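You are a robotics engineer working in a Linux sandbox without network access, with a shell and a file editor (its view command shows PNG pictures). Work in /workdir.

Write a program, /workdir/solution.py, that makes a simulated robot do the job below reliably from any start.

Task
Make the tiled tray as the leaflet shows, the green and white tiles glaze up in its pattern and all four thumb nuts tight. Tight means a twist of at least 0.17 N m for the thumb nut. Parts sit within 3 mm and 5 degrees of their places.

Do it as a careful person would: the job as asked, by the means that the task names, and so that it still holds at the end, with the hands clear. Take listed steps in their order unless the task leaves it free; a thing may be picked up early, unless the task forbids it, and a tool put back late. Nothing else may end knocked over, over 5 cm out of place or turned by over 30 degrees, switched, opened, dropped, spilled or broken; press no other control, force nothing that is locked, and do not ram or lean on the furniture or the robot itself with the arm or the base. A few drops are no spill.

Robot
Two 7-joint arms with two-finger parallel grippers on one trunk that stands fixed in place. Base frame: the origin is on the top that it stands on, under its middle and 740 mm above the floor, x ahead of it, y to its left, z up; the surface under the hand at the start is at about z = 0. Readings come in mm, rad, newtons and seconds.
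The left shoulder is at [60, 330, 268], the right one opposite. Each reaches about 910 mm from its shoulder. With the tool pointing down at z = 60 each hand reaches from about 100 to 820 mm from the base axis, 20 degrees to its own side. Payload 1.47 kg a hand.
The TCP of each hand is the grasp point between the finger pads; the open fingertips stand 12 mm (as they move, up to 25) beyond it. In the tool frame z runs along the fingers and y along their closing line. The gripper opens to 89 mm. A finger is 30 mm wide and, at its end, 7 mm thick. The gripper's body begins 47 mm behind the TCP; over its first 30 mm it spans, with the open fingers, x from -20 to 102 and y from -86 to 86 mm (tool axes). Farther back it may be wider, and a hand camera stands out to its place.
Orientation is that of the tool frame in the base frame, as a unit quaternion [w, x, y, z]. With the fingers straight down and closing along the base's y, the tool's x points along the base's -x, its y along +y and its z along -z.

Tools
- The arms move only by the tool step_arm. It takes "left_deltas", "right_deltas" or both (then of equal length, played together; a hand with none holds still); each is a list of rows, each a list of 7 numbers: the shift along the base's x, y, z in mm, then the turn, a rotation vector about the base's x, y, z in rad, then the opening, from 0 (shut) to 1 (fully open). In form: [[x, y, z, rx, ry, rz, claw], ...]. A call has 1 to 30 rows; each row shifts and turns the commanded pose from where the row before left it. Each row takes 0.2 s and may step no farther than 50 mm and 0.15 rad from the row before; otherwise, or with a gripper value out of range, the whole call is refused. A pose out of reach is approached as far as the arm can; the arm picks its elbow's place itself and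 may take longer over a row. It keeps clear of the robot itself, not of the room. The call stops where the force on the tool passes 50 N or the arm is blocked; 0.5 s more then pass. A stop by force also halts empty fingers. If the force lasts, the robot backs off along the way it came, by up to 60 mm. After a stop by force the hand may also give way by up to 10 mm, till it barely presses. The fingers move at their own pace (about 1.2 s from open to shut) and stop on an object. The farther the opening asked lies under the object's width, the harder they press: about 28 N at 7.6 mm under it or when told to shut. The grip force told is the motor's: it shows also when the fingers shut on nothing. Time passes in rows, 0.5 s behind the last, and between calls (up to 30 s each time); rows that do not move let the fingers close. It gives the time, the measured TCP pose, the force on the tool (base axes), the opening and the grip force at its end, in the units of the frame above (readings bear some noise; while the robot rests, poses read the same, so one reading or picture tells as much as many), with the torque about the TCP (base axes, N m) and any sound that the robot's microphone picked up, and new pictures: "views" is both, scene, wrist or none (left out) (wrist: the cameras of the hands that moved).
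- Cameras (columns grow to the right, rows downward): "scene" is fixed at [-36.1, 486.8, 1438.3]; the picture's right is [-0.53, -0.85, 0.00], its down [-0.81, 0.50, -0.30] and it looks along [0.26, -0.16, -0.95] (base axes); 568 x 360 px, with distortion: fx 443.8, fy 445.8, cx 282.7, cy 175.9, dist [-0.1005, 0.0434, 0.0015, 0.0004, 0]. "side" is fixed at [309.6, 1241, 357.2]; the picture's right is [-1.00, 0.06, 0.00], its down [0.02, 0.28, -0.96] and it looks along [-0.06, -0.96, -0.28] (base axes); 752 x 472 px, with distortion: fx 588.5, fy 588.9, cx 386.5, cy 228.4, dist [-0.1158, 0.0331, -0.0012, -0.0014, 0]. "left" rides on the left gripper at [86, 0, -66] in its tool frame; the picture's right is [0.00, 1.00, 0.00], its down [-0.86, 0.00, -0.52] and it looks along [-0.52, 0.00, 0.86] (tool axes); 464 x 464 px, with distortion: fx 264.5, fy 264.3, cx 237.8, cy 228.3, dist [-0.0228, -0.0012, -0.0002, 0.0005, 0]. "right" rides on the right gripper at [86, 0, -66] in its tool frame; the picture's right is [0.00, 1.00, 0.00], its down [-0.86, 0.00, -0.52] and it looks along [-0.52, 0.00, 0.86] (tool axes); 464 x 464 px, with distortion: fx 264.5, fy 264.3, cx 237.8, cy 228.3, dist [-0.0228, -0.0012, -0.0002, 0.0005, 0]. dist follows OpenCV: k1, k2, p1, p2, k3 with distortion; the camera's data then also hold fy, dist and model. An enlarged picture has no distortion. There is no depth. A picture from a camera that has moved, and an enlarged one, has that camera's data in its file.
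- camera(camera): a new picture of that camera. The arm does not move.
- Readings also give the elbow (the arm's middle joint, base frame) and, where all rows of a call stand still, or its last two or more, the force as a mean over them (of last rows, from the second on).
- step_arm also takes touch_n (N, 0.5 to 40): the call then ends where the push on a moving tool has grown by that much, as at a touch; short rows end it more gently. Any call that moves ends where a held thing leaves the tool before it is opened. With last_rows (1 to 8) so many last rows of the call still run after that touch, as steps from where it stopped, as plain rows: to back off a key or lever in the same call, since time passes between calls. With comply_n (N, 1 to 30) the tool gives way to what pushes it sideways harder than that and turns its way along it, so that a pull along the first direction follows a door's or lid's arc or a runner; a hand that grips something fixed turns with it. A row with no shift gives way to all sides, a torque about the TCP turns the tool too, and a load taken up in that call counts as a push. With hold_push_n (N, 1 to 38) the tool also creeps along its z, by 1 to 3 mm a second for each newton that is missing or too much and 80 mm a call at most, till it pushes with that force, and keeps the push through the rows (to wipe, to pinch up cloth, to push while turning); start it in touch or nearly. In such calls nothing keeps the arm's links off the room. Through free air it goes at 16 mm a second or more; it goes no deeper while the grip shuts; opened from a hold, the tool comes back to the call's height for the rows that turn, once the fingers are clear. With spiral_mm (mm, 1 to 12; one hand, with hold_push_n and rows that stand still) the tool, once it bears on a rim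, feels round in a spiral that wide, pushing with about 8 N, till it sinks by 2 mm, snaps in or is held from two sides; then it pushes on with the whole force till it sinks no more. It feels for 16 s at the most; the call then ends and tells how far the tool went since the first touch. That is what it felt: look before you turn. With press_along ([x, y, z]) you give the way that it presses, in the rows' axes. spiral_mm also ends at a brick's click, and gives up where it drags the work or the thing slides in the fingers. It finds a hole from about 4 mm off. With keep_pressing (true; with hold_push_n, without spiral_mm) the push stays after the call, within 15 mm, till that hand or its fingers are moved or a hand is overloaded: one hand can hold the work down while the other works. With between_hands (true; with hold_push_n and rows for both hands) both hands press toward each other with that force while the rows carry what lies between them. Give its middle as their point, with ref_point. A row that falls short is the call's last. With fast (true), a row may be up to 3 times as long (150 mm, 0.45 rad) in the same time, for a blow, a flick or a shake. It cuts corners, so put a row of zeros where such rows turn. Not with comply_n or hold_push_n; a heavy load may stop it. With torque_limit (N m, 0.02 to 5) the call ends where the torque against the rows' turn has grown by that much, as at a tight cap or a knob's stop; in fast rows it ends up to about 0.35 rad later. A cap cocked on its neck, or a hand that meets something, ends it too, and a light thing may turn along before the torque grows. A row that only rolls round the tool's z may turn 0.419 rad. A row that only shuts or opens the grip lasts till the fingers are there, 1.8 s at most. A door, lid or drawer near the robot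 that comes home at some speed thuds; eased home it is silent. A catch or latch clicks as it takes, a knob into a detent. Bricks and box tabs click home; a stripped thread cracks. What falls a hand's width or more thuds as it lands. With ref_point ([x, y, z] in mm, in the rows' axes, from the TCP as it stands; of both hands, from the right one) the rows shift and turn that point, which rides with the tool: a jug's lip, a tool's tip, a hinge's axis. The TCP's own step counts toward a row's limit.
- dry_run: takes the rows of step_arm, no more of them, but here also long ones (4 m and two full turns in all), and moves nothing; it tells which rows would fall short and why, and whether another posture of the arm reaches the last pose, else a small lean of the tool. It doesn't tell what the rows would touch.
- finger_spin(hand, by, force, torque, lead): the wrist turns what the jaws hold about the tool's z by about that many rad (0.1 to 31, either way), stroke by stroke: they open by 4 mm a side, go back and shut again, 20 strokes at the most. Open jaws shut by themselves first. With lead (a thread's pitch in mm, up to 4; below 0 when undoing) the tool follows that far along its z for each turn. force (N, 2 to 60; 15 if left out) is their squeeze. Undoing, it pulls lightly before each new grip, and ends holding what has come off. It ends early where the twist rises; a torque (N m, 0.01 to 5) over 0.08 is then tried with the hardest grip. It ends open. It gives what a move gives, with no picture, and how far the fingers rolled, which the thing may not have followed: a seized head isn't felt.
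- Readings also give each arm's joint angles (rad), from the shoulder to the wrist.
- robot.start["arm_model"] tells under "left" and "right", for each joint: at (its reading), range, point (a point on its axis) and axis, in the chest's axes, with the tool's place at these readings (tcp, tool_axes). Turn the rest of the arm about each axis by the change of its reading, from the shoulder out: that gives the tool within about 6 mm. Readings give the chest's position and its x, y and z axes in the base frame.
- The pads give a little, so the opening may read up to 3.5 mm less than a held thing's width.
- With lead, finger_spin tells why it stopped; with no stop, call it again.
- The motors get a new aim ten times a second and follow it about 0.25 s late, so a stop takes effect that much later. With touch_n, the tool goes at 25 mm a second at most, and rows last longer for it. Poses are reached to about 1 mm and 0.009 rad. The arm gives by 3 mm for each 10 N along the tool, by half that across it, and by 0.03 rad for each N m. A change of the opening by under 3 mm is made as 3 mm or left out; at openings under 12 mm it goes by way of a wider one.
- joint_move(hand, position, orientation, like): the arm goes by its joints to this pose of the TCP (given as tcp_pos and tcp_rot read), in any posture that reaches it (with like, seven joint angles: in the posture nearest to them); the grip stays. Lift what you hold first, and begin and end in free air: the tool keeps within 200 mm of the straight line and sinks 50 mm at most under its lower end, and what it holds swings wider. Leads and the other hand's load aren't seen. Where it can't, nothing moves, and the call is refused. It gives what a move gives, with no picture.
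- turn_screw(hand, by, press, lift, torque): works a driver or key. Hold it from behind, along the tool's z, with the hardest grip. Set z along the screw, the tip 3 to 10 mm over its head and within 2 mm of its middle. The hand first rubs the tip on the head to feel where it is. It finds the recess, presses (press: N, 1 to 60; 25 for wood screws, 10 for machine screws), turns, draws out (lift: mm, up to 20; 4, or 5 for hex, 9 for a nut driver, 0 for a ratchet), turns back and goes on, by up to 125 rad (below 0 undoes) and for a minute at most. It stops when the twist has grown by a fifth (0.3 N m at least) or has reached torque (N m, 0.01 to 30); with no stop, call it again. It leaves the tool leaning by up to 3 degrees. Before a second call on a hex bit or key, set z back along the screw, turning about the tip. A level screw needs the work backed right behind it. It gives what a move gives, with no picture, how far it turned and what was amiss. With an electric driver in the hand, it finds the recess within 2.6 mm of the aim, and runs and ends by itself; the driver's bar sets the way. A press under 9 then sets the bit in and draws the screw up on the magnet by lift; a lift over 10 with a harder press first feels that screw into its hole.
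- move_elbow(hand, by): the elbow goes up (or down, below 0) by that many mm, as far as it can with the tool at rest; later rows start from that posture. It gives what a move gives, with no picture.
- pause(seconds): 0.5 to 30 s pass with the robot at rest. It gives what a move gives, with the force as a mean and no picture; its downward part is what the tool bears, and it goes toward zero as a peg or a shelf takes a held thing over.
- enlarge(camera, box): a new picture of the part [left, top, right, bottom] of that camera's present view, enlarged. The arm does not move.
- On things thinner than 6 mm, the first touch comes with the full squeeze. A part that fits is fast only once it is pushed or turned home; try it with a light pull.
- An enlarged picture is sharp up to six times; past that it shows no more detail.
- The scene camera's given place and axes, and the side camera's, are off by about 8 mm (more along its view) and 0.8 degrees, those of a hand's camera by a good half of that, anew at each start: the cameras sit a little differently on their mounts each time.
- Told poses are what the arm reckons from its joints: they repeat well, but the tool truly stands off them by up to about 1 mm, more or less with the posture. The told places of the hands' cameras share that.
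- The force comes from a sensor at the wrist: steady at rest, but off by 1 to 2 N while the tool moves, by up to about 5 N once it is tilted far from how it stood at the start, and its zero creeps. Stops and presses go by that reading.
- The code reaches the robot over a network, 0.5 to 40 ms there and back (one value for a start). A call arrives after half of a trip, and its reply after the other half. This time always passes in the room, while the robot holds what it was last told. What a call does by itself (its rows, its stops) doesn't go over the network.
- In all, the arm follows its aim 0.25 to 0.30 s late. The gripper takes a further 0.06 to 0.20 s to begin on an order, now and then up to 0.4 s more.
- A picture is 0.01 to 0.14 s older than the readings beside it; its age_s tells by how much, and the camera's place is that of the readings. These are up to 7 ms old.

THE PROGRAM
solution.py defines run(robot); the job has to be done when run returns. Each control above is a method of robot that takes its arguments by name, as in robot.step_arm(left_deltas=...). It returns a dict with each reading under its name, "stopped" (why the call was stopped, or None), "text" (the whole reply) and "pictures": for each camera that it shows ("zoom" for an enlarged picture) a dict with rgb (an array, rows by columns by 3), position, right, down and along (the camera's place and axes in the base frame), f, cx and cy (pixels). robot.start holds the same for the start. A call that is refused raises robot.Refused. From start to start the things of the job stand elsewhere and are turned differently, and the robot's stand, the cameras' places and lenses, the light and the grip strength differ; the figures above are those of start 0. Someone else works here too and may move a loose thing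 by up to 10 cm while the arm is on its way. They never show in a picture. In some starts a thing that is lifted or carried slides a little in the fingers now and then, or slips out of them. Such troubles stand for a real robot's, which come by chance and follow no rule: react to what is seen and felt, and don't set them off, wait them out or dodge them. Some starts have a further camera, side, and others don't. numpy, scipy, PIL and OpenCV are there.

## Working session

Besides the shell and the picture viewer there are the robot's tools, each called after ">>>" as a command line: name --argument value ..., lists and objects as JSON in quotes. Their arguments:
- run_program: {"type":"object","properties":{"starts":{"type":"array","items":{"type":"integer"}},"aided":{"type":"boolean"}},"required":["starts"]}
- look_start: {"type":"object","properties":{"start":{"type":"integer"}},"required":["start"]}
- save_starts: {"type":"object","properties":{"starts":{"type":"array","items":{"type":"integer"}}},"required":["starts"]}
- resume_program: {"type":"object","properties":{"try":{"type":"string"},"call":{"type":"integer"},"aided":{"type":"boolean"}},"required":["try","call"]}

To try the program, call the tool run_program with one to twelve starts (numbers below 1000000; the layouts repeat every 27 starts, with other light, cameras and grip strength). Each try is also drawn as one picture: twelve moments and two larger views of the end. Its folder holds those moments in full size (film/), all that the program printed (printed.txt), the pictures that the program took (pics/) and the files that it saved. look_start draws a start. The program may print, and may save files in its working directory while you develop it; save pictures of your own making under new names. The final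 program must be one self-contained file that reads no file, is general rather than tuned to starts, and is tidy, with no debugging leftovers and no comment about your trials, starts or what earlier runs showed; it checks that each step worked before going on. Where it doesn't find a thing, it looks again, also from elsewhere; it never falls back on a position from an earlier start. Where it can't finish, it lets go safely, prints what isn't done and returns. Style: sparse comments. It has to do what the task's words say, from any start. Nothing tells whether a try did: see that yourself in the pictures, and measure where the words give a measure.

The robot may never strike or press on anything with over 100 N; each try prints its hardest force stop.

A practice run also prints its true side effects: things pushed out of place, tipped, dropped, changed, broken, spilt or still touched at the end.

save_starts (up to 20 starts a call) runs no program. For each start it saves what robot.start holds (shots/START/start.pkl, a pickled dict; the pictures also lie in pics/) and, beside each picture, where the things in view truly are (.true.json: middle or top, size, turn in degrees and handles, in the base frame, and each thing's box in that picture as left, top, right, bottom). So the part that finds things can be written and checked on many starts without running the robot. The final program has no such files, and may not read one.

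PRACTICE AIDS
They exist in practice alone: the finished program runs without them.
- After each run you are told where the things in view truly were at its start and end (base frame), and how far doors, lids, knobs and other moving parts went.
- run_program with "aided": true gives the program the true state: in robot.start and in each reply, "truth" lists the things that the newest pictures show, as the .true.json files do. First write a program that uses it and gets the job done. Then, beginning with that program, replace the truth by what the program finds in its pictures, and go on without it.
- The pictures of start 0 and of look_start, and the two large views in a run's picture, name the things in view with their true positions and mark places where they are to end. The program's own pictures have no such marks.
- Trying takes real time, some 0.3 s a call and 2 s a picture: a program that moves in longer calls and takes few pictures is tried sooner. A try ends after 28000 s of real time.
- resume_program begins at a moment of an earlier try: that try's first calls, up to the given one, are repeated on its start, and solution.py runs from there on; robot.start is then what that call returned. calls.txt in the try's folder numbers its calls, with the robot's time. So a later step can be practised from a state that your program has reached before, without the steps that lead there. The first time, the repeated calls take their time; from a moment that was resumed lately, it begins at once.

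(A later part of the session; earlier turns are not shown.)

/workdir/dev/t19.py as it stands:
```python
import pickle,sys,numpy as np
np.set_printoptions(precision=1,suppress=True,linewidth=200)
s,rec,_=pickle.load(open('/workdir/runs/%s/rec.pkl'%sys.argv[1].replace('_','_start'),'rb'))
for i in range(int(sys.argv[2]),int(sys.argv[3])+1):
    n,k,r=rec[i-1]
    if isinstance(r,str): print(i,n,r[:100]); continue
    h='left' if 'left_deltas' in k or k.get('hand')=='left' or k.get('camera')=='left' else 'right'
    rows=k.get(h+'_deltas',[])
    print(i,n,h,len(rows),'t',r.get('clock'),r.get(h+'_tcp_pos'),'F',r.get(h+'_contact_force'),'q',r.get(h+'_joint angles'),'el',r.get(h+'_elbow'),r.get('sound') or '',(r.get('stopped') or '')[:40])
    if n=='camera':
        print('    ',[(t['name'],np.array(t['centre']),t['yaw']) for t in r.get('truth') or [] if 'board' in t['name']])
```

>>> run_program --starts '[144,110,115,118,124,126,133,120,121,122,123,127]'

```text
start 144: the program ran to its end; ended at 1643 s after 756 calls; force stops 0; side effects: none; picture: runs/028_start144/film.png
truly, at the start (base frame, mm): tray board middle [458.0, -159.0, 19.0], turned -1.0 degrees; long rail middle [743.0, -115.0, 10.0], turned -1.0 degrees; short rail middle [684.0, -244.0, 10.0], turned -146.0 degrees; long rail middle [778.0, -55.0, 10.0], turned 169.0 degrees; short rail middle [845.0, 33.0, 10.0], turned -172.0 degrees; white tile middle [284.0, 61.0, 17.0], turned 112.0 degrees; white tile middle [54.0, -153.0, 17.0], turned 108.0 degrees; green tile middle [210.0, -103.0, 17.0], turned 108.0 degrees; green tile middle [132.0, -128.0, 17.0], turned 108.0 degrees; green tile middle [360.0, 92.0, 17.0], turned 112.0 degrees; green tile middle [208.0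, 29.0, 17.0], turned 112.0 degrees; thumb nut middle [582.0, 5.0, 8.0], turned 33.0 degrees; thumb nut middle [478.0, 29.0, 8.0], turned -30.0 degrees; thumb nut middle [822.0, 186.0, 8.0], turned -11.0 degrees; thumb nut middle [746.0, 158.0, 8.0], turned 131.0 degrees; tile rest middle [284.0, 61.0, 6.0], turned 22.0 degrees
truly, at the end (base frame, mm): tray board middle [458.0, -158.0, 19.0], turned -1.0 degrees; long rail middle [461.0, -71.0, 20.0], turned 179.0 degrees; short rail middle [348.0, -155.0, 20.0], turned -91.0 degrees; long rail middle [456.0, -244.0, 20.0], turned 179.0 degrees; short rail middle [569.0, -160.0, 20.0], turned 89.0 degrees; white tile middle [484.0, -133.0, 15.0], turned -92.0 degrees; white tile middle [431.0, -183.0, 15.0], turned -91.0 degrees; green tile middle [408.0, -106.0, 15.0], turned -1.0 degrees; green tile middle [381.0, -183.0, 15.0], turned 89.0 degrees; green tile middle [508.0, -210.0, 15.0], turned 179.0 degrees; green tile middle [536.0, -134.0, 15.0], turned -92.0 degrees; thumb nut middle [571.0, -74.0, 38.0], turned 63.0 degrees; thumb nut middle [345.0, -241.0, 38.0], turned 17.0 degrees; thumb nut middle [567.0, -246.0, 38.0], turned -22.0 degrees; thumb nut middle [349.0, -69.0, 38.0], turned 87.0 degrees; leaflet middle [421.0, 314.0, 133.0], turned -12.0 degrees
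sim 1643 real 2152 cpu 61 placed 14 tight 4 399:part slipped out of fingers | 606:part slipped out of fingers

start 110: the program ran to its end; ended at 1476 s after 658 calls; force stops 0; side effects: none; picture: runs/028_start110/film.png
truly, at the start (base frame, mm): tray board middle [334.0, 306.0, 19.0], turned -139.0 degrees; long rail middle [246.0, -1.0, 10.0], turned -72.0 degrees; short rail middle [338.0, -6.0, 10.0], turned -89.0 degrees; long rail middle [71.0, 136.0, 10.0], turned -91.0 degrees; short rail middle [392.0, 9.0, 10.0], turned -91.0 degrees; white tile middle [408.0, 599.0, 17.0], turned 9.0 degrees; white tile middle [162.0, 682.0, 17.0], turned 37.0 degrees; green tile middle [260.0, 551.0, 17.0], turned 37.0 degrees; green tile middle [211.0, 616.0, 17.0], turned 37.0 degrees; green tile middle [421.0, 518.0, 17.0], turned 9.0 degrees; green tile middle [395.0, 680.0, 17.0], turned 9.0 degrees; thumb nut middle [417.0, -118.0, 8.0], turned 60.0 degrees; thumb nut middle [486.0, 83.0, 8.0], turned 53.0 degrees; thumb nut middle [531.0, 103.0, 8.0], turned 113.0 degrees; thumb nut middle [627.0, 81.0, 8.0], turned -94.0 degrees; tile rest middle [211.0, 616.0, 6.0], turned -53.0 degrees
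truly, at the end (base frame, mm): tray board middle [310.0, 219.0, 19.0], turned -118.0 degrees; long rail middle [234.0, 260.0, 20.0], turned 62.0 degrees; short rail middle [362.0, 317.0, 20.0], turned -28.0 degrees; long rail middle [386.0, 178.0, 20.0], turned -118.0 degrees; short rail middle [258.0, 120.0, 20.0], turned -28.0 degrees; white tile middle [320.0, 185.0, 15.0], turned -28.0 degrees; white tile middle [299.0, 253.0, 15.0], turned 152.0 degrees; green tile middle [324.0, 298.0, 15.0], turned -28.0 degrees; green tile middle [241.0, 198.0, 15.0], turned -118.0 degrees; green tile middle [298.0, 139.0, 15.0], turned -28.0 degrees; green tile middle [379.0, 240.0, 15.0], turned 62.0 degrees; thumb nut middle [334.0, 80.0, 38.0], turned 138.0 degrees; thumb nut middle [286.0, 357.0, 38.0], turned -170.0 degrees; thumb nut middle [182.0, 161.0, 38.0], turned 91.0 degrees; thumb nut middle [438.0, 277.0, 38.0], turned -57.0 degrees; cactus middle [645.0, -250.0, 81.0], turned 40.0 degrees
sim 1476 real 1998 cpu 97 placed 14 tight 4

start 115: the program ran to its end; ended at 1525 s after 737 calls; force stops 0; side effects: none; picture: runs/028_start115/film.png
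truly, at the start (base frame, mm): tray board middle [314.0, 264.0, 19.0], turned -180.0 degrees; long rail middle [233.0, -62.0, 10.0], turned -86.0 degrees; short rail middle [368.0, -251.0, 10.0], turned 97.0 degrees; long rail middle [444.0, 56.0, 10.0], turned -4.0 degrees; short rail middle [532.0, -97.0, 10.0], turned -1.0 degrees; white tile middle [449.0, 517.0, 17.0], turned -9.0 degrees; white tile middle [253.0, 594.0, 17.0], turned -14.0 degrees; green tile middle [214.0, 435.0, 17.0], turned -14.0 degrees; green tile middle [233.0, 514.0, 17.0], turned -14.0 degrees; green tile middle [436.0, 437.0, 17.0], turned -9.0 degrees; green tile middle [463.0, 598.0, 17.0], turned -9.0 degrees; thumb nut middle [467.0, -15.0, 8.0], turned 9.0 degrees; thumb nut middle [116.0, 2.0, 8.0], turned 102.0 degrees; thumb nut middle [221.0, 134.0, 8.0], turned 127.0 degrees; thumb nut middle [316.0, 109.0, 8.0], turned 70.0 degrees; leaflet middle [681.0, 164.0, 133.0], turned -91.0 degrees
truly, at the end (base frame, mm): tray board middle [283.0, 83.0, 19.0], turned -158.0 degrees; long rail middle [315.0, 3.0, 20.0], turned -158.0 degrees; short rail middle [386.0, 125.0, 20.0], turned 112.0 degrees; long rail middle [250.0, 162.0, 20.0], turned -158.0 degrees; short rail middle [180.0, 41.0, 20.0], turned 112.0 degrees; white tile middle [269.0, 51.0, 15.0], turned 112.0 degrees; white tile middle [297.0, 116.0, 15.0], turned 112.0 degrees; green tile middle [223.0, 30.0, 15.0], turned 112.0 degrees; green tile middle [344.0, 135.0, 15.0], turned -68.0 degrees; green tile middle [218.0, 111.0, 15.0], turned 22.0 degrees; green tile middle [348.0, 55.0, 15.0], turned -159.0 degrees; thumb nut middle [418.0, 46.0, 38.0], turned 144.0 degrees; thumb nut middle [147.0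, 120.0, 38.0], turned 30.0 degrees; thumb nut middle [353.0, 205.0, 38.0], turned -137.0 degrees; thumb nut middle [213.0, -39.0, 38.0], turned 117.0 degrees; cactus middle [645.0, -350.0, 81.0], turned 40.0 degrees
sim 1525 real 2060 cpu 66 placed 14 tight 4 262:part slipped out of fingers | 282:part slipped out of fingers

start 118: the program ran to its end; ended at 1548 s after 725 calls; force stops 0; side effects: none; picture: runs/028_start118/film.png
truly, at the start (base frame, mm): tray board middle [275.0, 250.0, 19.0], turned -90.0 degrees; long rail middle [197.0, -60.0, 10.0], turned -89.0 degrees; short rail middle [449.0, -66.0, 10.0], turned 116.0 degrees; long rail middle [277.0, -100.0, 10.0], turned -97.0 degrees; short rail middle [78.0, 20.0, 10.0], turned 95.0 degrees; white tile middle [376.0, 537.0, 17.0], turned 21.0 degrees; white tile middle [166.0, 602.0, 17.0], turned -13.0 degrees; green tile middle [130.0, 442.0, 17.0], turned -13.0 degrees; green tile middle [148.0, 522.0, 17.0], turned -13.0 degrees; green tile middle [406.0, 461.0, 17.0], turned 21.0 degrees; green tile middle [346.0, 613.0, 17.0], turned 21.0 degrees; thumb nut middle [123.0, 257.0, 8.0], turned 96.0 degrees; thumb nut middle [412.0, 217.0, 8.0], turned -8.0 degrees; thumb nut middle [427.0, 147.0, 8.0], turned -9.0 degrees; thumb nut middle [372.0, 88.0, 8.0], turned -84.0 degrees; tile rest middle [148.0, 522.0, 6.0], turned -103.0 degrees
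truly, at the end (base frame, mm): tray board middle [309.0, 106.0, 19.0], turned -67.0 degrees; long rail middle [229.0, 72.0, 20.0], turned -67.0 degrees; short rail middle [265.0, 209.0, 20.0], turned 23.0 degrees; long rail middle [389.0, 139.0, 20.0], turned -67.0 degrees; short rail middle [351.0, 3.0, 20.0], turned -157.0 degrees; white tile middle [274.0, 120.0, 15.0], turned -158.0 degrees; white tile middle [341.0, 93.0, 15.0], turned -157.0 degrees; green tile middle [255.0, 166.0, 15.0], turned -157.0 degrees; green tile middle [282.0, 40.0, 15.0], turned 113.0 degrees; green tile middle [362.0, 45.0, 15.0], turned 23.0 degrees; green tile middle [336.0, 174.0, 15.0], turned -67.0 degrees; thumb nut middle [272.0, -30.0, 38.0], turned -90.0 degrees; thumb nut middle [187.0, 175.0, 38.0], turned -123.0 degrees; thumb nut middle [345.0, 242.0, 38.0], turned -152.0 degrees; thumb nut middle [431.0, 37.0, 38.0], turned -35.0 degrees; leaflet middle [581.0, 332.0, 133.0], turned -88.0 degrees
sim 1548 real 2000 cpu 67 placed 14 tight 4 337:part slipped out of fingers

start 124: the program ran to its end; ended at 1499 s after 718 calls; force stops 0; side effects: none; picture: runs/028_start124/film.png
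truly, at the start (base frame, mm): tray board middle [226.0, 143.0, 19.0], turned 176.0 degrees; long rail middle [75.0, -145.0, 10.0], turned 40.0 degrees; short rail middle [556.0, -267.0, 10.0], turned -58.0 degrees; long rail middle [263.0, -218.0, 10.0], turned -86.0 degrees; short rail middle [393.0, -231.0, 10.0], turned -93.0 degrees; white tile middle [478.0, 342.0, 17.0], turned 1.0 degrees; white tile middle [284.0, 513.0, 17.0], turned -22.0 degrees; green tile middle [222.0, 361.0, 17.0], turned -22.0 degrees; green tile middle [253.0, 437.0, 17.0], turned -22.0 degrees; green tile middle [480.0, 260.0, 17.0], turned 1.0 degrees; green tile middle [476.0, 424.0, 17.0], turned 1.0 degrees; thumb nut middle [141.0, 1.0, 8.0], turned 21.0 degrees; thumb nut middle [344.0, -204.0, 8.0], turned 76.0 degrees; thumb nut middle [320.0, -66.0, 8.0], turned -163.0 degrees; thumb nut middle [371.0, 4.0, 8.0], turned 146.0 degrees; tile rest middle [478.0, 342.0, 6.0], turned -89.0 degrees
truly, at the end (base frame, mm): tray board middle [313.0, 84.0, 19.0], turned 153.0 degrees; long rail middle [352.0, 161.0, 20.0], turned -27.0 degrees; short rail middle [214.0, 134.0, 20.0], turned -117.0 degrees; long rail middle [274.0, 7.0, 20.0], turned -27.0 degrees; short rail middle [413.0, 34.0, 20.0], turned -117.0 degrees; white tile middle [278.0, 73.0, 15.0], turned 63.0 degrees; white tile middle [347.0, 95.0, 15.0], turned 64.0 degrees; green tile middle [233.0, 95.0, 15.0], turned -116.0 degrees; green tile middle [392.0, 74.0, 15.0], turned -116.0 degrees; green tile middle [290.0, 154.0, 15.0], turned -27.0 degrees; green tile middle [336.0, 16.0, 15.0], turned -26.0 degrees; thumb nut middle [253.0, 211.0, 38.0], turned -4.0 degrees; thumb nut middle [374.0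, -43.0, 38.0], turned 112.0 degrees; thumb nut middle [451.0, 111.0, 38.0], turned -105.0 degrees; thumb nut middle [175.0, 57.0, 38.0], turned 154.0 degrees; tile rest middle [478.0, 342.0, 6.0], turned -89.0 degrees
sim 1499 real 1984 cpu 58 placed 14 tight 4 56:part slipped out of fingers

start 126: the program ran to its end; ended at 1684 s after 763 calls; force stops 0; side effects: none; picture: runs/028_start126/film.png
truly, at the start (base frame, mm): tray board middle [261.0, 202.0, 19.0], turned 92.0 degrees; long rail middle [239.0, -103.0, 10.0], turned -96.0 degrees; short rail middle [503.0, -222.0, 10.0], turned -60.0 degrees; long rail middle [316.0, -139.0, 10.0], turned -96.0 degrees; short rail middle [448.0, 162.0, 10.0], turned 86.0 degrees; white tile middle [381.0, 480.0, 17.0], turned -7.0 degrees; white tile middle [250.0, 551.0, 17.0], turned -12.0 degrees; green tile middle [216.0, 391.0, 17.0], turned -12.0 degrees; green tile middle [233.0, 471.0, 17.0], turned -12.0 degrees; green tile middle [371.0, 399.0, 17.0], turned -7.0 degrees; green tile middle [391.0, 562.0, 17.0], turned -7.0 degrees; thumb nut middle [370.0, -34.0, 8.0], turned -4.0 degrees; thumb nut middle [504.0, 122.0, 8.0], turned -13.0 degrees; thumb nut middle [136.0, -157.0, 8.0], turned 111.0 degrees; thumb nut middle [396.0, -89.0, 8.0], turned 178.0 degrees; tile rest middle [381.0, 480.0, 6.0], turned -97.0 degrees
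truly, at the end (base frame, mm): tray board middle [234.0, 28.0, 19.0], turned 91.0 degrees; long rail middle [321.0, 29.0, 20.0], turned -89.0 degrees; short rail middle [232.0, 139.0, 20.0], turned -179.0 degrees; long rail middle [147.0, 27.0, 20.0], turned -89.0 degrees; short rail middle [236.0, -83.0, 20.0], turned 1.0 degrees; white tile middle [259.0, 4.0, 15.0], turned 1.0 degrees; white tile middle [208.0, 54.0, 15.0], turned -179.0 degrees; green tile middle [262.0, -49.0, 15.0], turned 0.0 degrees; green tile middle [208.0, 104.0, 15.0], turned 1.0 degrees; green tile middle [284.0, 81.0, 15.0], turned 91.0 degrees; green tile middle [184.0, -25.0, 15.0], turned -89.0 degrees; thumb nut middle [322.0, -81.0, 38.0], turned 90.0 degrees; thumb nut middle [150.0, -84.0, 38.0], turned -71.0 degrees; thumb nut middle [318.0, 141.0, 38.0], turned 78.0 degrees; thumb nut middle [146.0, 138.0, 38.0], turned -93.0 degrees; cactus middle [645.0, -350.0, 81.0], turned 40.0 degrees
sim 1684 real 2228 cpu 76 placed 14 tight 4 99:long rail is no longer where it was | 177:left hand did not get to its aim

start 133: the program ran to its end; ended at 1630 s after 725 calls; force stops 0; side effects: none; picture: runs/028_start133/film.png
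truly, at the start (base frame, mm): tray board middle [296.0, 253.0, 19.0], turned 7.0 degrees; long rail middle [157.0, 34.0, 10.0], turned -43.0 degrees; short rail middle [491.0, -5.0, 10.0], turned 170.0 degrees; long rail middle [287.0, 0.0, 10.0], turned -90.0 degrees; short rail middle [451.0, -192.0, 10.0], turned -179.0 degrees; white tile middle [375.0, 617.0, 17.0], turned -36.0 degrees; white tile middle [121.0, 636.0, 17.0], turned 28.0 degrees; green tile middle [199.0, 491.0, 17.0], turned 28.0 degrees; green tile middle [160.0, 563.0, 17.0], turned 28.0 degrees; green tile middle [326.0, 551.0, 17.0], turned -36.0 degrees; green tile middle [423.0, 683.0, 17.0], turned -36.0 degrees; thumb nut middle [381.0, -75.0, 8.0], turned -14.0 degrees; thumb nut middle [426.0, 114.0, 8.0], turned -95.0 degrees; thumb nut middle [513.0, -84.0, 8.0], turned -74.0 degrees; thumb nut middle [475.0, 191.0, 8.0], turned 64.0 degrees; tile rest middle [160.0, 563.0, 6.0], turned -62.0 degrees
truly, at the end (base frame, mm): tray board middle [297.0, 102.0, 19.0], turned 30.0 degrees; long rail middle [254.0, 177.0, 20.0], turned -150.0 degrees; short rail middle [394.0, 157.0, 20.0], turned 120.0 degrees; long rail middle [341.0, 27.0, 20.0], turned -150.0 degrees; short rail middle [201.0, 46.0, 20.0], turned -60.0 degrees; white tile middle [288.0, 67.0, 15.0], turned -60.0 degrees; white tile middle [306.0, 136.0, 15.0], turned -59.0 degrees; green tile middle [350.0, 161.0, 15.0], turned -58.0 degrees; green tile middle [245.0, 41.0, 15.0], turned 121.0 degrees; green tile middle [367.0, 84.0, 15.0], turned 30.0 degrees; green tile middle [228.0, 120.0, 15.0], turned 31.0 degrees; thumb nut middle [350.0, 232.0, 38.0], turned 59.0 degrees; thumb nut middle [244.0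, -28.0, 38.0], turned -53.0 degrees; thumb nut middle [436.0, 83.0, 38.0], turned -81.0 degrees; thumb nut middle [158.0, 121.0, 38.0], turned 155.0 degrees; cactus middle [645.0, -250.0, 81.0], turned 40.0 degrees
sim 1630 real 2177 cpu 82 placed 14 tight 4 76:part slipped out of fingers | 123:part slipped out of fingers | 336:fingers missed green tile | 393:part slipped out of fingers

start 120: the program ran to its end; ended at 1603 s after 734 calls; force stops 0; side effects: none; picture: runs/028_start120/film.png
truly, at the start (base frame, mm): tray board middle [321.0, 105.0, 19.0], turned 1.0 degrees; long rail middle [261.0, -187.0, 10.0], turned 101.0 degrees; short rail middle [397.0, -398.0, 10.0], turned -45.0 degrees; long rail middle [510.0, -184.0, 10.0], turned 177.0 degrees; short rail middle [470.0, -8.0, 10.0], turned 89.0 degrees; white tile middle [423.0, 359.0, 17.0], turned 34.0 degrees; white tile middle [169.0, 474.0, 17.0], turned 25.0 degrees; green tile middle [240.0, 326.0, 17.0], turned 25.0 degrees; green tile middle [204.0, 400.0, 17.0], turned 25.0 degrees; green tile middle [469.0, 291.0, 17.0], turned 34.0 degrees; green tile middle [376.0, 427.0, 17.0], turned 34.0 degrees; thumb nut middle [401.0, -243.0, 8.0], turned 4.0 degrees; thumb nut middle [420.0, -60.0, 8.0], turned -147.0 degrees; thumb nut middle [181.0, -182.0, 8.0], turned 164.0 degrees; thumb nut middle [526.0, -340.0, 8.0], turned -153.0 degrees; tile rest middle [423.0, 359.0, 6.0], turned -56.0 degrees
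truly, at the end (base frame, mm): tray board middle [322.0, 44.0, 19.0], turned 1.0 degrees; long rail middle [323.0, -43.0, 20.0], turned 1.0 degrees; short rail middle [433.0, 46.0, 20.0], turned 91.0 degrees; long rail middle [321.0, 130.0, 20.0], turned -179.0 degrees; short rail middle [211.0, 42.0, 20.0], turned 91.0 degrees; white tile middle [347.0, 70.0, 15.0], turned 91.0 degrees; white tile middle [297.0, 18.0, 15.0], turned -89.0 degrees; green tile middle [246.0, 16.0, 15.0], turned -89.0 degrees; green tile middle [398.0, 71.0, 15.0], turned 90.0 degrees; green tile middle [270.0, 94.0, 15.0], turned 0.0 degrees; green tile middle [374.0, -7.0, 15.0], turned 1.0 degrees; thumb nut middle [432.0, 132.0, 38.0], turned 2.0 degrees; thumb nut middle [212.0, -44.0, 38.0], turned -86.0 degrees; thumb nut middle [434.0, -40.0, 38.0], turned -173.0 degrees; thumb nut middle [210.0, 128.0, 38.0], turned -174.0 degrees; leaflet middle [671.0, 113.0, 133.0], turned -81.0 degrees
sim 1603 real 2164 cpu 49 placed 14 tight 4 75:part slipped out of fingers | 114:part slipped out of fingers

start 121: the program ran to its end; ended at 1259 s after 606 calls; force stops 0; side effects: tt nut is still touched; picture: runs/028_start121/film.png
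truly, at the start (base frame, mm): tray board middle [357.0, -133.0, 19.0], turned 104.0 degrees; long rail middle [200.0, -352.0, 10.0], turned 88.0 degrees; short rail middle [514.0, -533.0, 10.0], turned 90.0 degrees; long rail middle [242.0, -453.0, 10.0], turned -91.0 degrees; short rail middle [391.0, -637.0, 10.0], turned 55.0 degrees; white tile middle [428.0, 162.0, 17.0], turned 2.0 degrees; white tile middle [229.0, 247.0, 17.0], turned 4.0 degrees; green tile middle [240.0, 84.0, 17.0], turned 4.0 degrees; green tile middle [235.0, 165.0, 17.0], turned 4.0 degrees; green tile middle [431.0, 80.0, 17.0], turned 2.0 degrees; green tile middle [425.0, 244.0, 17.0], turned 2.0 degrees; thumb nut middle [519.0, -157.0, 8.0], turned -63.0 degrees; thumb nut middle [511.0, -234.0, 8.0], turned 109.0 degrees; thumb nut middle [152.0, -337.0, 8.0], turned 116.0 degrees; thumb nut middle [423.0, -345.0, 8.0], turned -17.0 degrees; tile rest middle [428.0, 162.0, 6.0], turned -88.0 degrees
truly, at the end (base frame, mm): tray board middle [358.0, -132.0, 19.0], turned 104.0 degrees; long rail middle [274.0, -152.0, 20.0], turned -76.0 degrees; short rail middle [385.0, -239.0, 20.0], turned -166.0 degrees; long rail middle [442.0, -111.0, 20.0], turned -76.0 degrees; short rail middle [331.0, -24.0, 20.0], turned 14.0 degrees; white tile middle [389.0, -150.0, 15.0], turned -166.0 degrees; white tile middle [326.0, -112.0, 15.0], turned -166.0 degrees; green tile middle [321.0, -193.0, 15.0], turned 104.0 degrees; green tile middle [315.0, -64.0, 15.0], turned 13.0 degrees; green tile middle [400.0, -200.0, 15.0], turned 14.0 degrees; green tile middle [395.0, -69.0, 15.0], turned -76.0 degrees; thumb nut middle [468.0, -218.0, 38.0], turned 49.0 degrees; thumb nut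 middle [414.0, -3.0, 38.0], turned 51.0 degrees; thumb nut middle [156.0, -308.0, 51.0], turned 116.0 degrees; thumb nut middle [247.0, -45.0, 38.0], turned 58.0 degrees; cactus middle [645.0, -700.0, 81.0], turned 40.0 degrees
The tray is not finished: the left hand did not get to its aim. Still to be fitted: thumb nut.
The hands may not be clear: the left hand did not get to its aim.
sim 1259 real 1683 cpu 42 placed 13 tight 3 55:fingers missed long rail | 575:left hand did not get to its aim | 577:left hand did not get to its aim | 579:left hand did not get to its aim | 581:left hand did not get to its aim | 583:left hand did not get to its aim | 585:left hand did not get to its aim | 587:left hand did not get to its aim

start 122: the program ran to its end; ended at 1387 s after 597 calls; force stops 0; side effects: none; picture: runs/028_start122/film.png
truly, at the start (base frame, mm): tray board middle [378.0, 315.0, 19.0], turned -98.0 degrees; long rail middle [409.0, -172.0, 10.0], turned 169.0 degrees; short rail middle [176.0, -119.0, 10.0], turned -71.0 degrees; long rail middle [197.0, 168.0, 10.0], turned -99.0 degrees; short rail middle [355.0, -10.0, 10.0], turned -96.0 degrees; white tile middle [448.0, 625.0, 17.0], turned -10.0 degrees; white tile middle [170.0, 578.0, 17.0], turned -2.0 degrees; green tile middle [165.0, 414.0, 17.0], turned -2.0 degrees; green tile middle [168.0, 496.0, 17.0], turned -2.0 degrees; green tile middle [435.0, 544.0, 17.0], turned -10.0 degrees; green tile middle [462.0, 706.0, 17.0], turned -10.0 degrees; thumb nut middle [300.0, -62.0, 8.0], turned -54.0 degrees; thumb nut middle [425.0, 117.0, 8.0], turned 3.0 degrees; thumb nut middle [566.0, 166.0, 8.0], turned -29.0 degrees; thumb nut middle [429.0, -109.0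, 8.0], turned 61.0 degrees; leaflet middle [643.0, 424.0, 133.0], turned -83.0 degrees
truly, at the end (base frame, mm): tray board middle [314.0, 227.0, 19.0], turned -120.0 degrees; long rail middle [388.0, 182.0, 20.0], turned -121.0 degrees; short rail middle [370.0, 322.0, 20.0], turned -30.0 degrees; long rail middle [239.0, 270.0, 20.0], turned 60.0 degrees; short rail middle [257.0, 130.0, 20.0], turned -31.0 degrees; white tile middle [305.0, 262.0, 15.0], turned -29.0 degrees; white tile middle [322.0, 192.0, 15.0], turned -30.0 degrees; green tile middle [299.0, 147.0, 15.0], turned -30.0 degrees; green tile middle [243.0, 209.0, 15.0], turned -120.0 degrees; green tile middle [330.0, 305.0, 15.0], turned 150.0 degrees; green tile middle [385.0, 244.0, 15.0], turned -120.0 degrees; thumb nut middle [332.0, 87.0, 38.0], turned 53.0 degrees; thumb nut middle [296.0, 366.0, 38.0], turned 120.0 degrees; thumb nut middle [445.0, 279.0, 38.0], turned 130.0 degrees; thumb nut middle [184.0, 175.0, 38.0], turned 97.0 degrees; tile rest middle [168.0, 496.0, 6.0], turned -92.0 degrees
sim 1387 real 1943 cpu 50 placed 14 tight 4

start 123: the program ran to its end; ended at 1539 s after 717 calls; force stops 0; side effects: none; picture: runs/028_start123/film.png
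truly, at the start (base frame, mm): tray board middle [420.0, 119.0, 19.0], turned -139.0 degrees; long rail middle [105.0, 158.0, 10.0], turned 131.0 degrees; short rail middle [178.0, -16.0, 10.0], turned -135.0 degrees; long rail middle [351.0, -237.0, 10.0], turned 69.0 degrees; short rail middle [251.0, -84.0, 10.0], turned 22.0 degrees; white tile middle [666.0, 343.0, 17.0], turned -38.0 degrees; white tile middle [578.0, 521.0, 17.0], turned -68.0 degrees; green tile middle [426.0, 460.0, 17.0], turned -68.0 degrees; green tile middle [502.0, 490.0, 17.0], turned -68.0 degrees; green tile middle [615.0, 279.0, 17.0], turned -38.0 degrees; green tile middle [717.0, 407.0, 17.0], turned -38.0 degrees; thumb nut middle [229.0, 352.0, 8.0], turned 32.0 degrees; thumb nut middle [253.0, 219.0, 8.0], turned -1.0 degrees; thumb nut middle [95.0, 5.0, 8.0], turned -121.0 degrees; thumb nut middle [197.0, 291.0, 8.0], turned 84.0 degrees; tile rest middle [502.0, 490.0, 6.0], turned -158.0 degrees
truly, at the end (base frame, mm): tray board middle [390.0, 117.0, 19.0], turned -139.0 degrees; long rail middle [447.0, 51.0, 20.0], turned 41.0 degrees; short rail middle [306.0, 43.0, 20.0], turned -49.0 degrees; long rail middle [333.0, 182.0, 20.0], turned 41.0 degrees; short rail middle [475.0, 190.0, 20.0], turned 131.0 degrees; white tile middle [393.0, 152.0, 15.0], turned -49.0 degrees; white tile middle [388.0, 80.0, 15.0], turned -49.0 degrees; green tile middle [319.0, 122.0, 15.0], turned -138.0 degrees; green tile middle [462.0, 111.0, 15.0], turned 41.0 degrees; green tile middle [431.0, 186.0, 15.0], turned 131.0 degrees; green tile middle [350.0, 46.0, 15.0], turned 132.0 degrees; thumb nut middle [531.0, 125.0, 38.0], turned -133.0 degrees; thumb nut middle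 [363.0, -21.0, 38.0], turned -21.0 degrees; thumb nut middle [418.0, 254.0, 38.0], turned -84.0 degrees; thumb nut middle [250.0, 109.0, 38.0], turned -121.0 degrees; leaflet middle [679.0, 7.0, 133.0], turned -125.0 degrees
sim 1539 real 1989 cpu 71 placed 14 tight 4 435:thumb nut is no longer where it was

start 127: the program ran to its end; ended at 1417 s after 669 calls; force stops 0; side effects: none; picture: runs/028_start127/film.png
truly, at the start (base frame, mm): tray board middle [331.0, -12.0, 19.0], turned -89.0 degrees; long rail middle [235.0, -350.0, 10.0], turned -90.0 degrees; short rail middle [477.0, -551.0, 10.0], turned 38.0 degrees; long rail middle [286.0, -426.0, 10.0], turned 90.0 degrees; short rail middle [444.0, -336.0, 10.0], turned -1.0 degrees; white tile middle [419.0, 269.0, 17.0], turned 4.0 degrees; white tile middle [279.0, 351.0, 17.0], turned -31.0 degrees; green tile middle [195.0, 210.0, 17.0], turned -31.0 degrees; green tile middle [237.0, 280.0, 17.0], turned -31.0 degrees; green tile middle [425.0, 187.0, 17.0], turned 4.0 degrees; green tile middle [413.0, 351.0, 17.0], turned 4.0 degrees; thumb nut middle [499.0, -28.0, 8.0], turned -168.0 degrees; thumb nut middle [312.0, -199.0, 8.0], turned 58.0 degrees; thumb nut middle [437.0, -176.0, 8.0], turned 32.0 degrees; thumb nut middle [364.0, -468.0, 8.0], turned -71.0 degrees; tile rest middle [419.0, 269.0, 6.0], turned -86.0 degrees
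truly, at the end (base frame, mm): tray board middle [330.0, -13.0, 19.0], turned -89.0 degrees; long rail middle [417.0, -11.0, 20.0], turned 91.0 degrees; short rail middle [327.0, 99.0, 20.0], turned -179.0 degrees; long rail middle [243.0, -15.0, 20.0], turned -89.0 degrees; short rail middle [333.0, -124.0, 20.0], turned 1.0 degrees; white tile middle [305.0, 13.0, 15.0], turned 1.0 degrees; white tile middle [357.0, -38.0, 15.0], turned 1.0 degrees; green tile middle [304.0, 64.0, 15.0], turned -179.0 degrees; green tile middle [358.0, -89.0, 15.0], turned 2.0 degrees; green tile middle [380.0, 40.0, 15.0], turned -89.0 degrees; green tile middle [280.0, -65.0, 15.0], turned -89.0 degrees; thumb nut middle [414.0, 100.0, 38.0], turned -133.0 degrees; thumb nut middle [418.0, -122.0, 38.0], turned 96.0 degrees; thumb nut middle [246.0, -125.0, 38.0], turned 176.0 degrees; thumb nut middle [242.0, 97.0, 38.0], turned -60.0 degrees; tile rest middle [418.0, 269.0, 6.0], turned -86.0 degrees
sim 1417 real 1887 cpu 47 placed 14 tight 4 208:green tile slipped out of fingers | 382:part slipped out of fingers | 491:part slipped out of fingers
```

```bash
cd /workdir; W=230 dev/lg 028_121 562 583; python3 dev/t19.py 028_121 566 580 | cut -c1-230; python3 dev/t19.py 028_121 602 606 | cut -c1-230
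```

```text
563 STOP finger_spin the twist at the wrist rose to the torque asked for
563 spin 2.05 0.25 -> True F[-0.1 -0.4 -0.1] open32.4
564 go R (364.7,-113.2,170.0|-110.1) r374 roll0.6 rows4 risk 0.03 max 0.03 q35 [ 0.5 -0.2] elb 32
566 track -> True ['0.98/0.45/0.09'] b(357.5,-132.1,0.0|104.1) 
566 put_in S13
566 move_aside tn(151.8,-336.7,0.0|102.0) [[R (0.0,0.0,31.4|-0.0)]]
566 pick L tn(151.8,-336.7,0.0|102.0) (-18.0,0.0,31.4|-0.0 t25.8) 1.57 40.00
566 go L (199.2,-326.6,94.4|-168.0 t25.8) r671 roll1.6 rows20 risk 0.11 max 0.11 q35 [-0.2 -0. ] elb 4
566 go R (499.4,-465.7,330.0|-162.3) r460 roll0.6 rows10 risk 0.04 max 0.04 q35 [0.4 0.1] elb 33
572 touch (170.3,-332.5,31.4|-166.9 t25.8) 0 -> 0.54 F[1.2 1.1 0.1] dev[ 0.3 -0.2 2.5] open40.2
574 KEY left hand  row 2 (row 2: the arm would meet the robot's body; short by 12.0 mm and 0.0 rad)
575 KEY left hand  row 6 (row 6: the arm would meet the other arm; short by 9.0 mm and 0.07 rad)
575 MISHAP the left hand did not get to its aim
575 free_hands
576 KEY left hand  row 1 (row 1: the arm would meet the other arm; short by 10.0 mm and 0.0 rad)
577 KEY left hand  row 1 (row 1: the arm would meet the other arm; short by 9.0 mm and 0.035 rad)
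577 MISHAP the left hand did not get to its aim
577 free_hands
578 KEY left hand  row 1 (row 1: the arm would meet the other arm; short by 11.0 mm and 0.0 rad)
579 KEY left hand  row 1 (row 1: the arm would meet the other arm; short by 9.0 mm and 0.035 rad)
579 MISHAP the left hand did not get to its aim
579 free_hands
580 KEY left hand  row 1 (row 1: the arm would meet the other arm; short by 11.0 mm and 0.0 rad)
581 KEY left hand  row 1 (row 1: the arm would meet the other arm; short by 9.0 mm and 0.035 rad)
581 MISHAP the left hand did not get to its aim
581 free_hands
582 KEY left hand  row 1 (row 1: the arm would meet the other arm; short by 11.0 mm and 0.0 rad)
583 KEY left hand  row 1 (row 1: the arm would meet the other arm; short by 9.0 mm and 0.035 rad)
583 MISHAP the left hand did not get to its aim
583 free_hands
566 camera right 0 t None None F None q None el None  
     []
567 step_arm right 10 t 1219.9 [500.7, -464.1, 329.9] F [0.0, 0.0, -0.3] q [-0.253, -0.063, -0.042, 1.819, 0.0, 1.386, -0.604] el [91.9, -341.0, 563.9]  
568 step_arm left 20 t 1225.3 [199.7, -325.5, 94.4] F [1.0, 1.0, 0.3] q [1.028, 0.923, 0.328, 1.141, 0.204, 1.166, 1.363] el [182.1, 96.1, 405.2]  
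569 camera left 0 t None None F None q None el None  
     []
570 step_arm left 2 t 1227.4 [171.0, -332.6, 66.3] F [1.3, 1.1, 0.3] q [1.066, 0.949, 0.33, 1.182, 0.211, 1.087, 1.388] el [174.0, 88.0, 397.9]  
571 step_arm left 1 t 1228.2 [170.9, -333.1, 53.0] F [1.0, 1.0, 0.4] q [1.07, 0.96, 0.326, 1.204, 0.211, 1.045, 1.386] el [174.1, 86.0, 394.9]  
572 step_arm left 6 t 1229.9 [170.6, -332.7, 31.9] F [1.2, 1.1, 0.1] q [1.073, 0.995, 0.323, 1.203, 0.209, 1.014, 1.374] el [176.1, 82.1, 385.8]  
573 step_arm left 1 t 1231.3 [170.5, -332.6, 31.6] F [1.3, 1.0, 0.3] q [1.073, 0.995, 0.323, 1.206, 0.209, 1.012, 1.374] el [176.1, 82.1, 385.8]  
574 step_arm left 5 t 1232.3 [171.2, -332.4, 46.0] F [1.2, 1.1, -0.2] q [1.07, 0.969, 0.325, 1.206, 0.211, 1.035, 1.381] el [175.0, 85.1, 393.0]  
575 step_arm left 7 t 1235.0 [165.8, -305.2, 82.3] F [0.9, 0.2, -0.2] q [0.703, 1.07, 1.059, 1.349, -0.803, 1.194, 1.998] el [236.1, 121.2, 386.0]  
576 step_arm left 2 t 1235.7 [165.8, -305.5, 83.4] F [0.6, 0.5, -0.4] q [0.703, 1.068, 1.061, 1.349, -0.801, 1.196, 1.997] el [236.0, 121.0, 387.1]  
577 step_arm left 5 t 1236.5 [165.9, -305.6, 83.8] F [0.8, 0.2, -0.4] q [0.703, 1.068, 1.061, 1.349, -0.799, 1.196, 1.997] el [236.0, 121.0, 387.1]  
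578 step_arm left 2 t 1237.3 [165.9, -305.6, 83.7] F [0.7, 0.2, -0.3] q [0.703, 1.068, 1.061, 1.349, -0.801, 1.196, 1.997] el [236.0, 121.0, 387.1]  
579 step_arm left 5 t 1238.0 [165.9, -305.6, 83.7] F [0.6, 0.2, -0.3] q [0.703, 1.068, 1.061, 1.349, -0.801, 1.196, 1.997] el [236.0, 121.0, 387.1]  
580 step_arm left 2 t 1238.8 [165.9, -305.6, 83.8] F [0.7, 0.3, -0.4] q [0.703, 1.068, 1.061, 1.349, -0.801, 1.196, 1.997] el [236.0, 121.0, 387.1]  
602 step_arm left 2 t 1255.5 [165.9, -305.6, 83.7] F [0.7, 0.3, -0.3] q [0.703, 1.068, 1.061, 1.349, -0.801, 1.196, 1.997] el [236.0, 121.0, 387.1]  
603 step_arm left 5 t 1256.3 [165.9, -305.6, 83.7] F [0.6, 0.2, -0.2] q [0.703, 1.068, 1.061, 1.349, -0.801, 1.196, 1.997] el [236.0, 121.0, 387.1]  
604 step_arm left 2 t 1257.1 [165.9, -305.6, 83.7] F [0.7, 0.2, -0.3] q [0.703, 1.068, 1.061, 1.349, -0.801, 1.196, 1.997] el [236.0, 121.0, 387.1]  
605 step_arm left 5 t 1257.8 [165.9, -305.6, 83.7] F [0.8, 0.3, -0.3] q [0.703, 1.068, 1.061, 1.349, -0.801, 1.196, 1.997] el [236.0, 121.0, 387.1]  
606 step_arm left 28 t 1259.0 [166.3, -305.7, 79.0] F [0.9, 0.3, -0.2] q [0.705, 1.073, 1.054, 1.349, -0.803, 1.189, 1.997] el [236.0, 120.2, 385.2]  
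```

```bash
cd /workdir && W=230 dev/lg 028_126 168 184; python3 dev/t19.py 028_126 173 180 | cut -c1-230; grep -h "STOP\|REFUSED" runs/028_*/out.txt | grep -v "torque\|left the tool" | cut -c11-200 | sed 's/row [0-9]*//; s/  */ /g' | sort | uniq -c
```

```text
168 gauge_load L -> ['1.00/0.62/0.40'] grasp(13.6,0.4,-32.1|0.6 t14.4) 
168 go L (384.3,-179.2,87.7|-102.7 t14.4) r604 roll2.4 rows45 risk 0.06 max 0.44 q35 [-1.3 -0.9] elb 199
168 go R (520.0,-330.0,330.0|-154.8) r460 roll0.4 rows4 risk 0.07 max 0.07 q35 [0. 0.] elb 1
173 touch (384.3,-179.2,27.7|-102.7 t14.4) 6 -> -0.20 F[0.4 0. 0.4] dev[-0.7 -0.1 -1. ] open49.3
176 pick L wt(379.3,-200.1,0.0|-102.2) (20.0,0.0,25.1|-0.0) 3.14 67.00
177 KEY left hand  row 1 (row 1: joint 1 at its end (1 is at the shoulder); short by 12.0 mm and 0.035 rad)
177 MISHAP the left hand did not get to its aim
177 free_hands
177 go L (253.1,30.5,170.0|-170.2) r356 roll1.2 rows10 risk 0.04 max 0.22 q35 [-1.6 -1.4] elb 283
180 unwind -> None [ 0.7 -0.3 0.3 2.5 0.1 0.9 1.1] (252.7,29.9,169.9|-170.2 t0.5)
181 track -> True ['0.95/0.74/0.15'] b(233.3,27.1,0.0|91.5) 
181 go L (253.2,30.5,170.0|-170.2) r356 roll1.2 rows1 risk 0.04 max 0.04 q35 [0.3 0.1] elb 25
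183 track -> True ['0.95/0.74/0.15'] b(233.2,27.0,0.0|91.5) 
183 put_in S3
183 pick L wt(379.3,-200.1,0.0|77.8) (20.0,0.0,25.1|-0.0) 0 67.00
183 go L (383.5,-180.6,95.1|77.8) r604 roll-0.8 rows14 risk 0.03 max 0.03 q35 [0.3 0.1] elb 25
173 step_arm left 15 t 339.8 [383.6, -179.3, 27.5] F [0.4, 0.0, 0.4] q [3.061, -1.548, -1.639, 1.742, -1.524, 1.25, 3.0] el [356.0, 300.9, 271.1]  stopped in row 14 (left hand): the force
174 step_arm left 3 t 341.3 [383.6, -179.3, 27.4] F [0.3, 0.3, 0.0] q [3.061, -1.548, -1.639, 1.742, -1.524, 1.25, 3.0] el [356.0, 300.9, 271.1]  
175 step_arm left 4 t 342.7 [385.1, -174.0, 46.8] F [0.2, 0.7, -0.2] q [3.042, -1.52, -1.611, 1.759, -1.492, 1.271, 2.998] el [357.0, 306.9, 281.1]  
176 step_arm left 3 t 343.9 [384.6, -174.0, 81.4] F [0.3, 0.5, -0.1] q [3.04, -1.485, -1.552, 1.756, -1.449, 1.323, 2.998] el [356.0, 307.1, 294.0]  
177 step_arm left 4 t 344.6 [384.7, -173.6, 91.0] F [0.5, 0.4, 0.3] q [3.061, -1.395, -1.59, 1.733, -1.365, 1.306, 2.99] el [352.0, 301.1, 318.1]  
178 step_arm left 10 t 347.2 [252.6, 30.3, 170.2] F [0.4, 0.3, -0.2] q [2.569, -1.388, -1.159, 2.421, -1.14, 1.688, 2.082] el [325.1, 443.9, 342.1]  
179 step_arm left 1 t 348.0 [252.6, 30.0, 170.0] F [0.5, 0.2, -0.1] q [2.578, -1.381, -1.162, 2.412, -1.133, 1.691, 2.082] el [326.3, 441.0, 344.1]  
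180 joint_move left 0 t 350.8 [252.7, 29.9, 169.9] F [0.7, 0.3, 0.2] q [0.726, -0.312, 0.264, 2.522, 0.103, 0.932, 1.086] el [20.0, 346.9, 561.9]  
```

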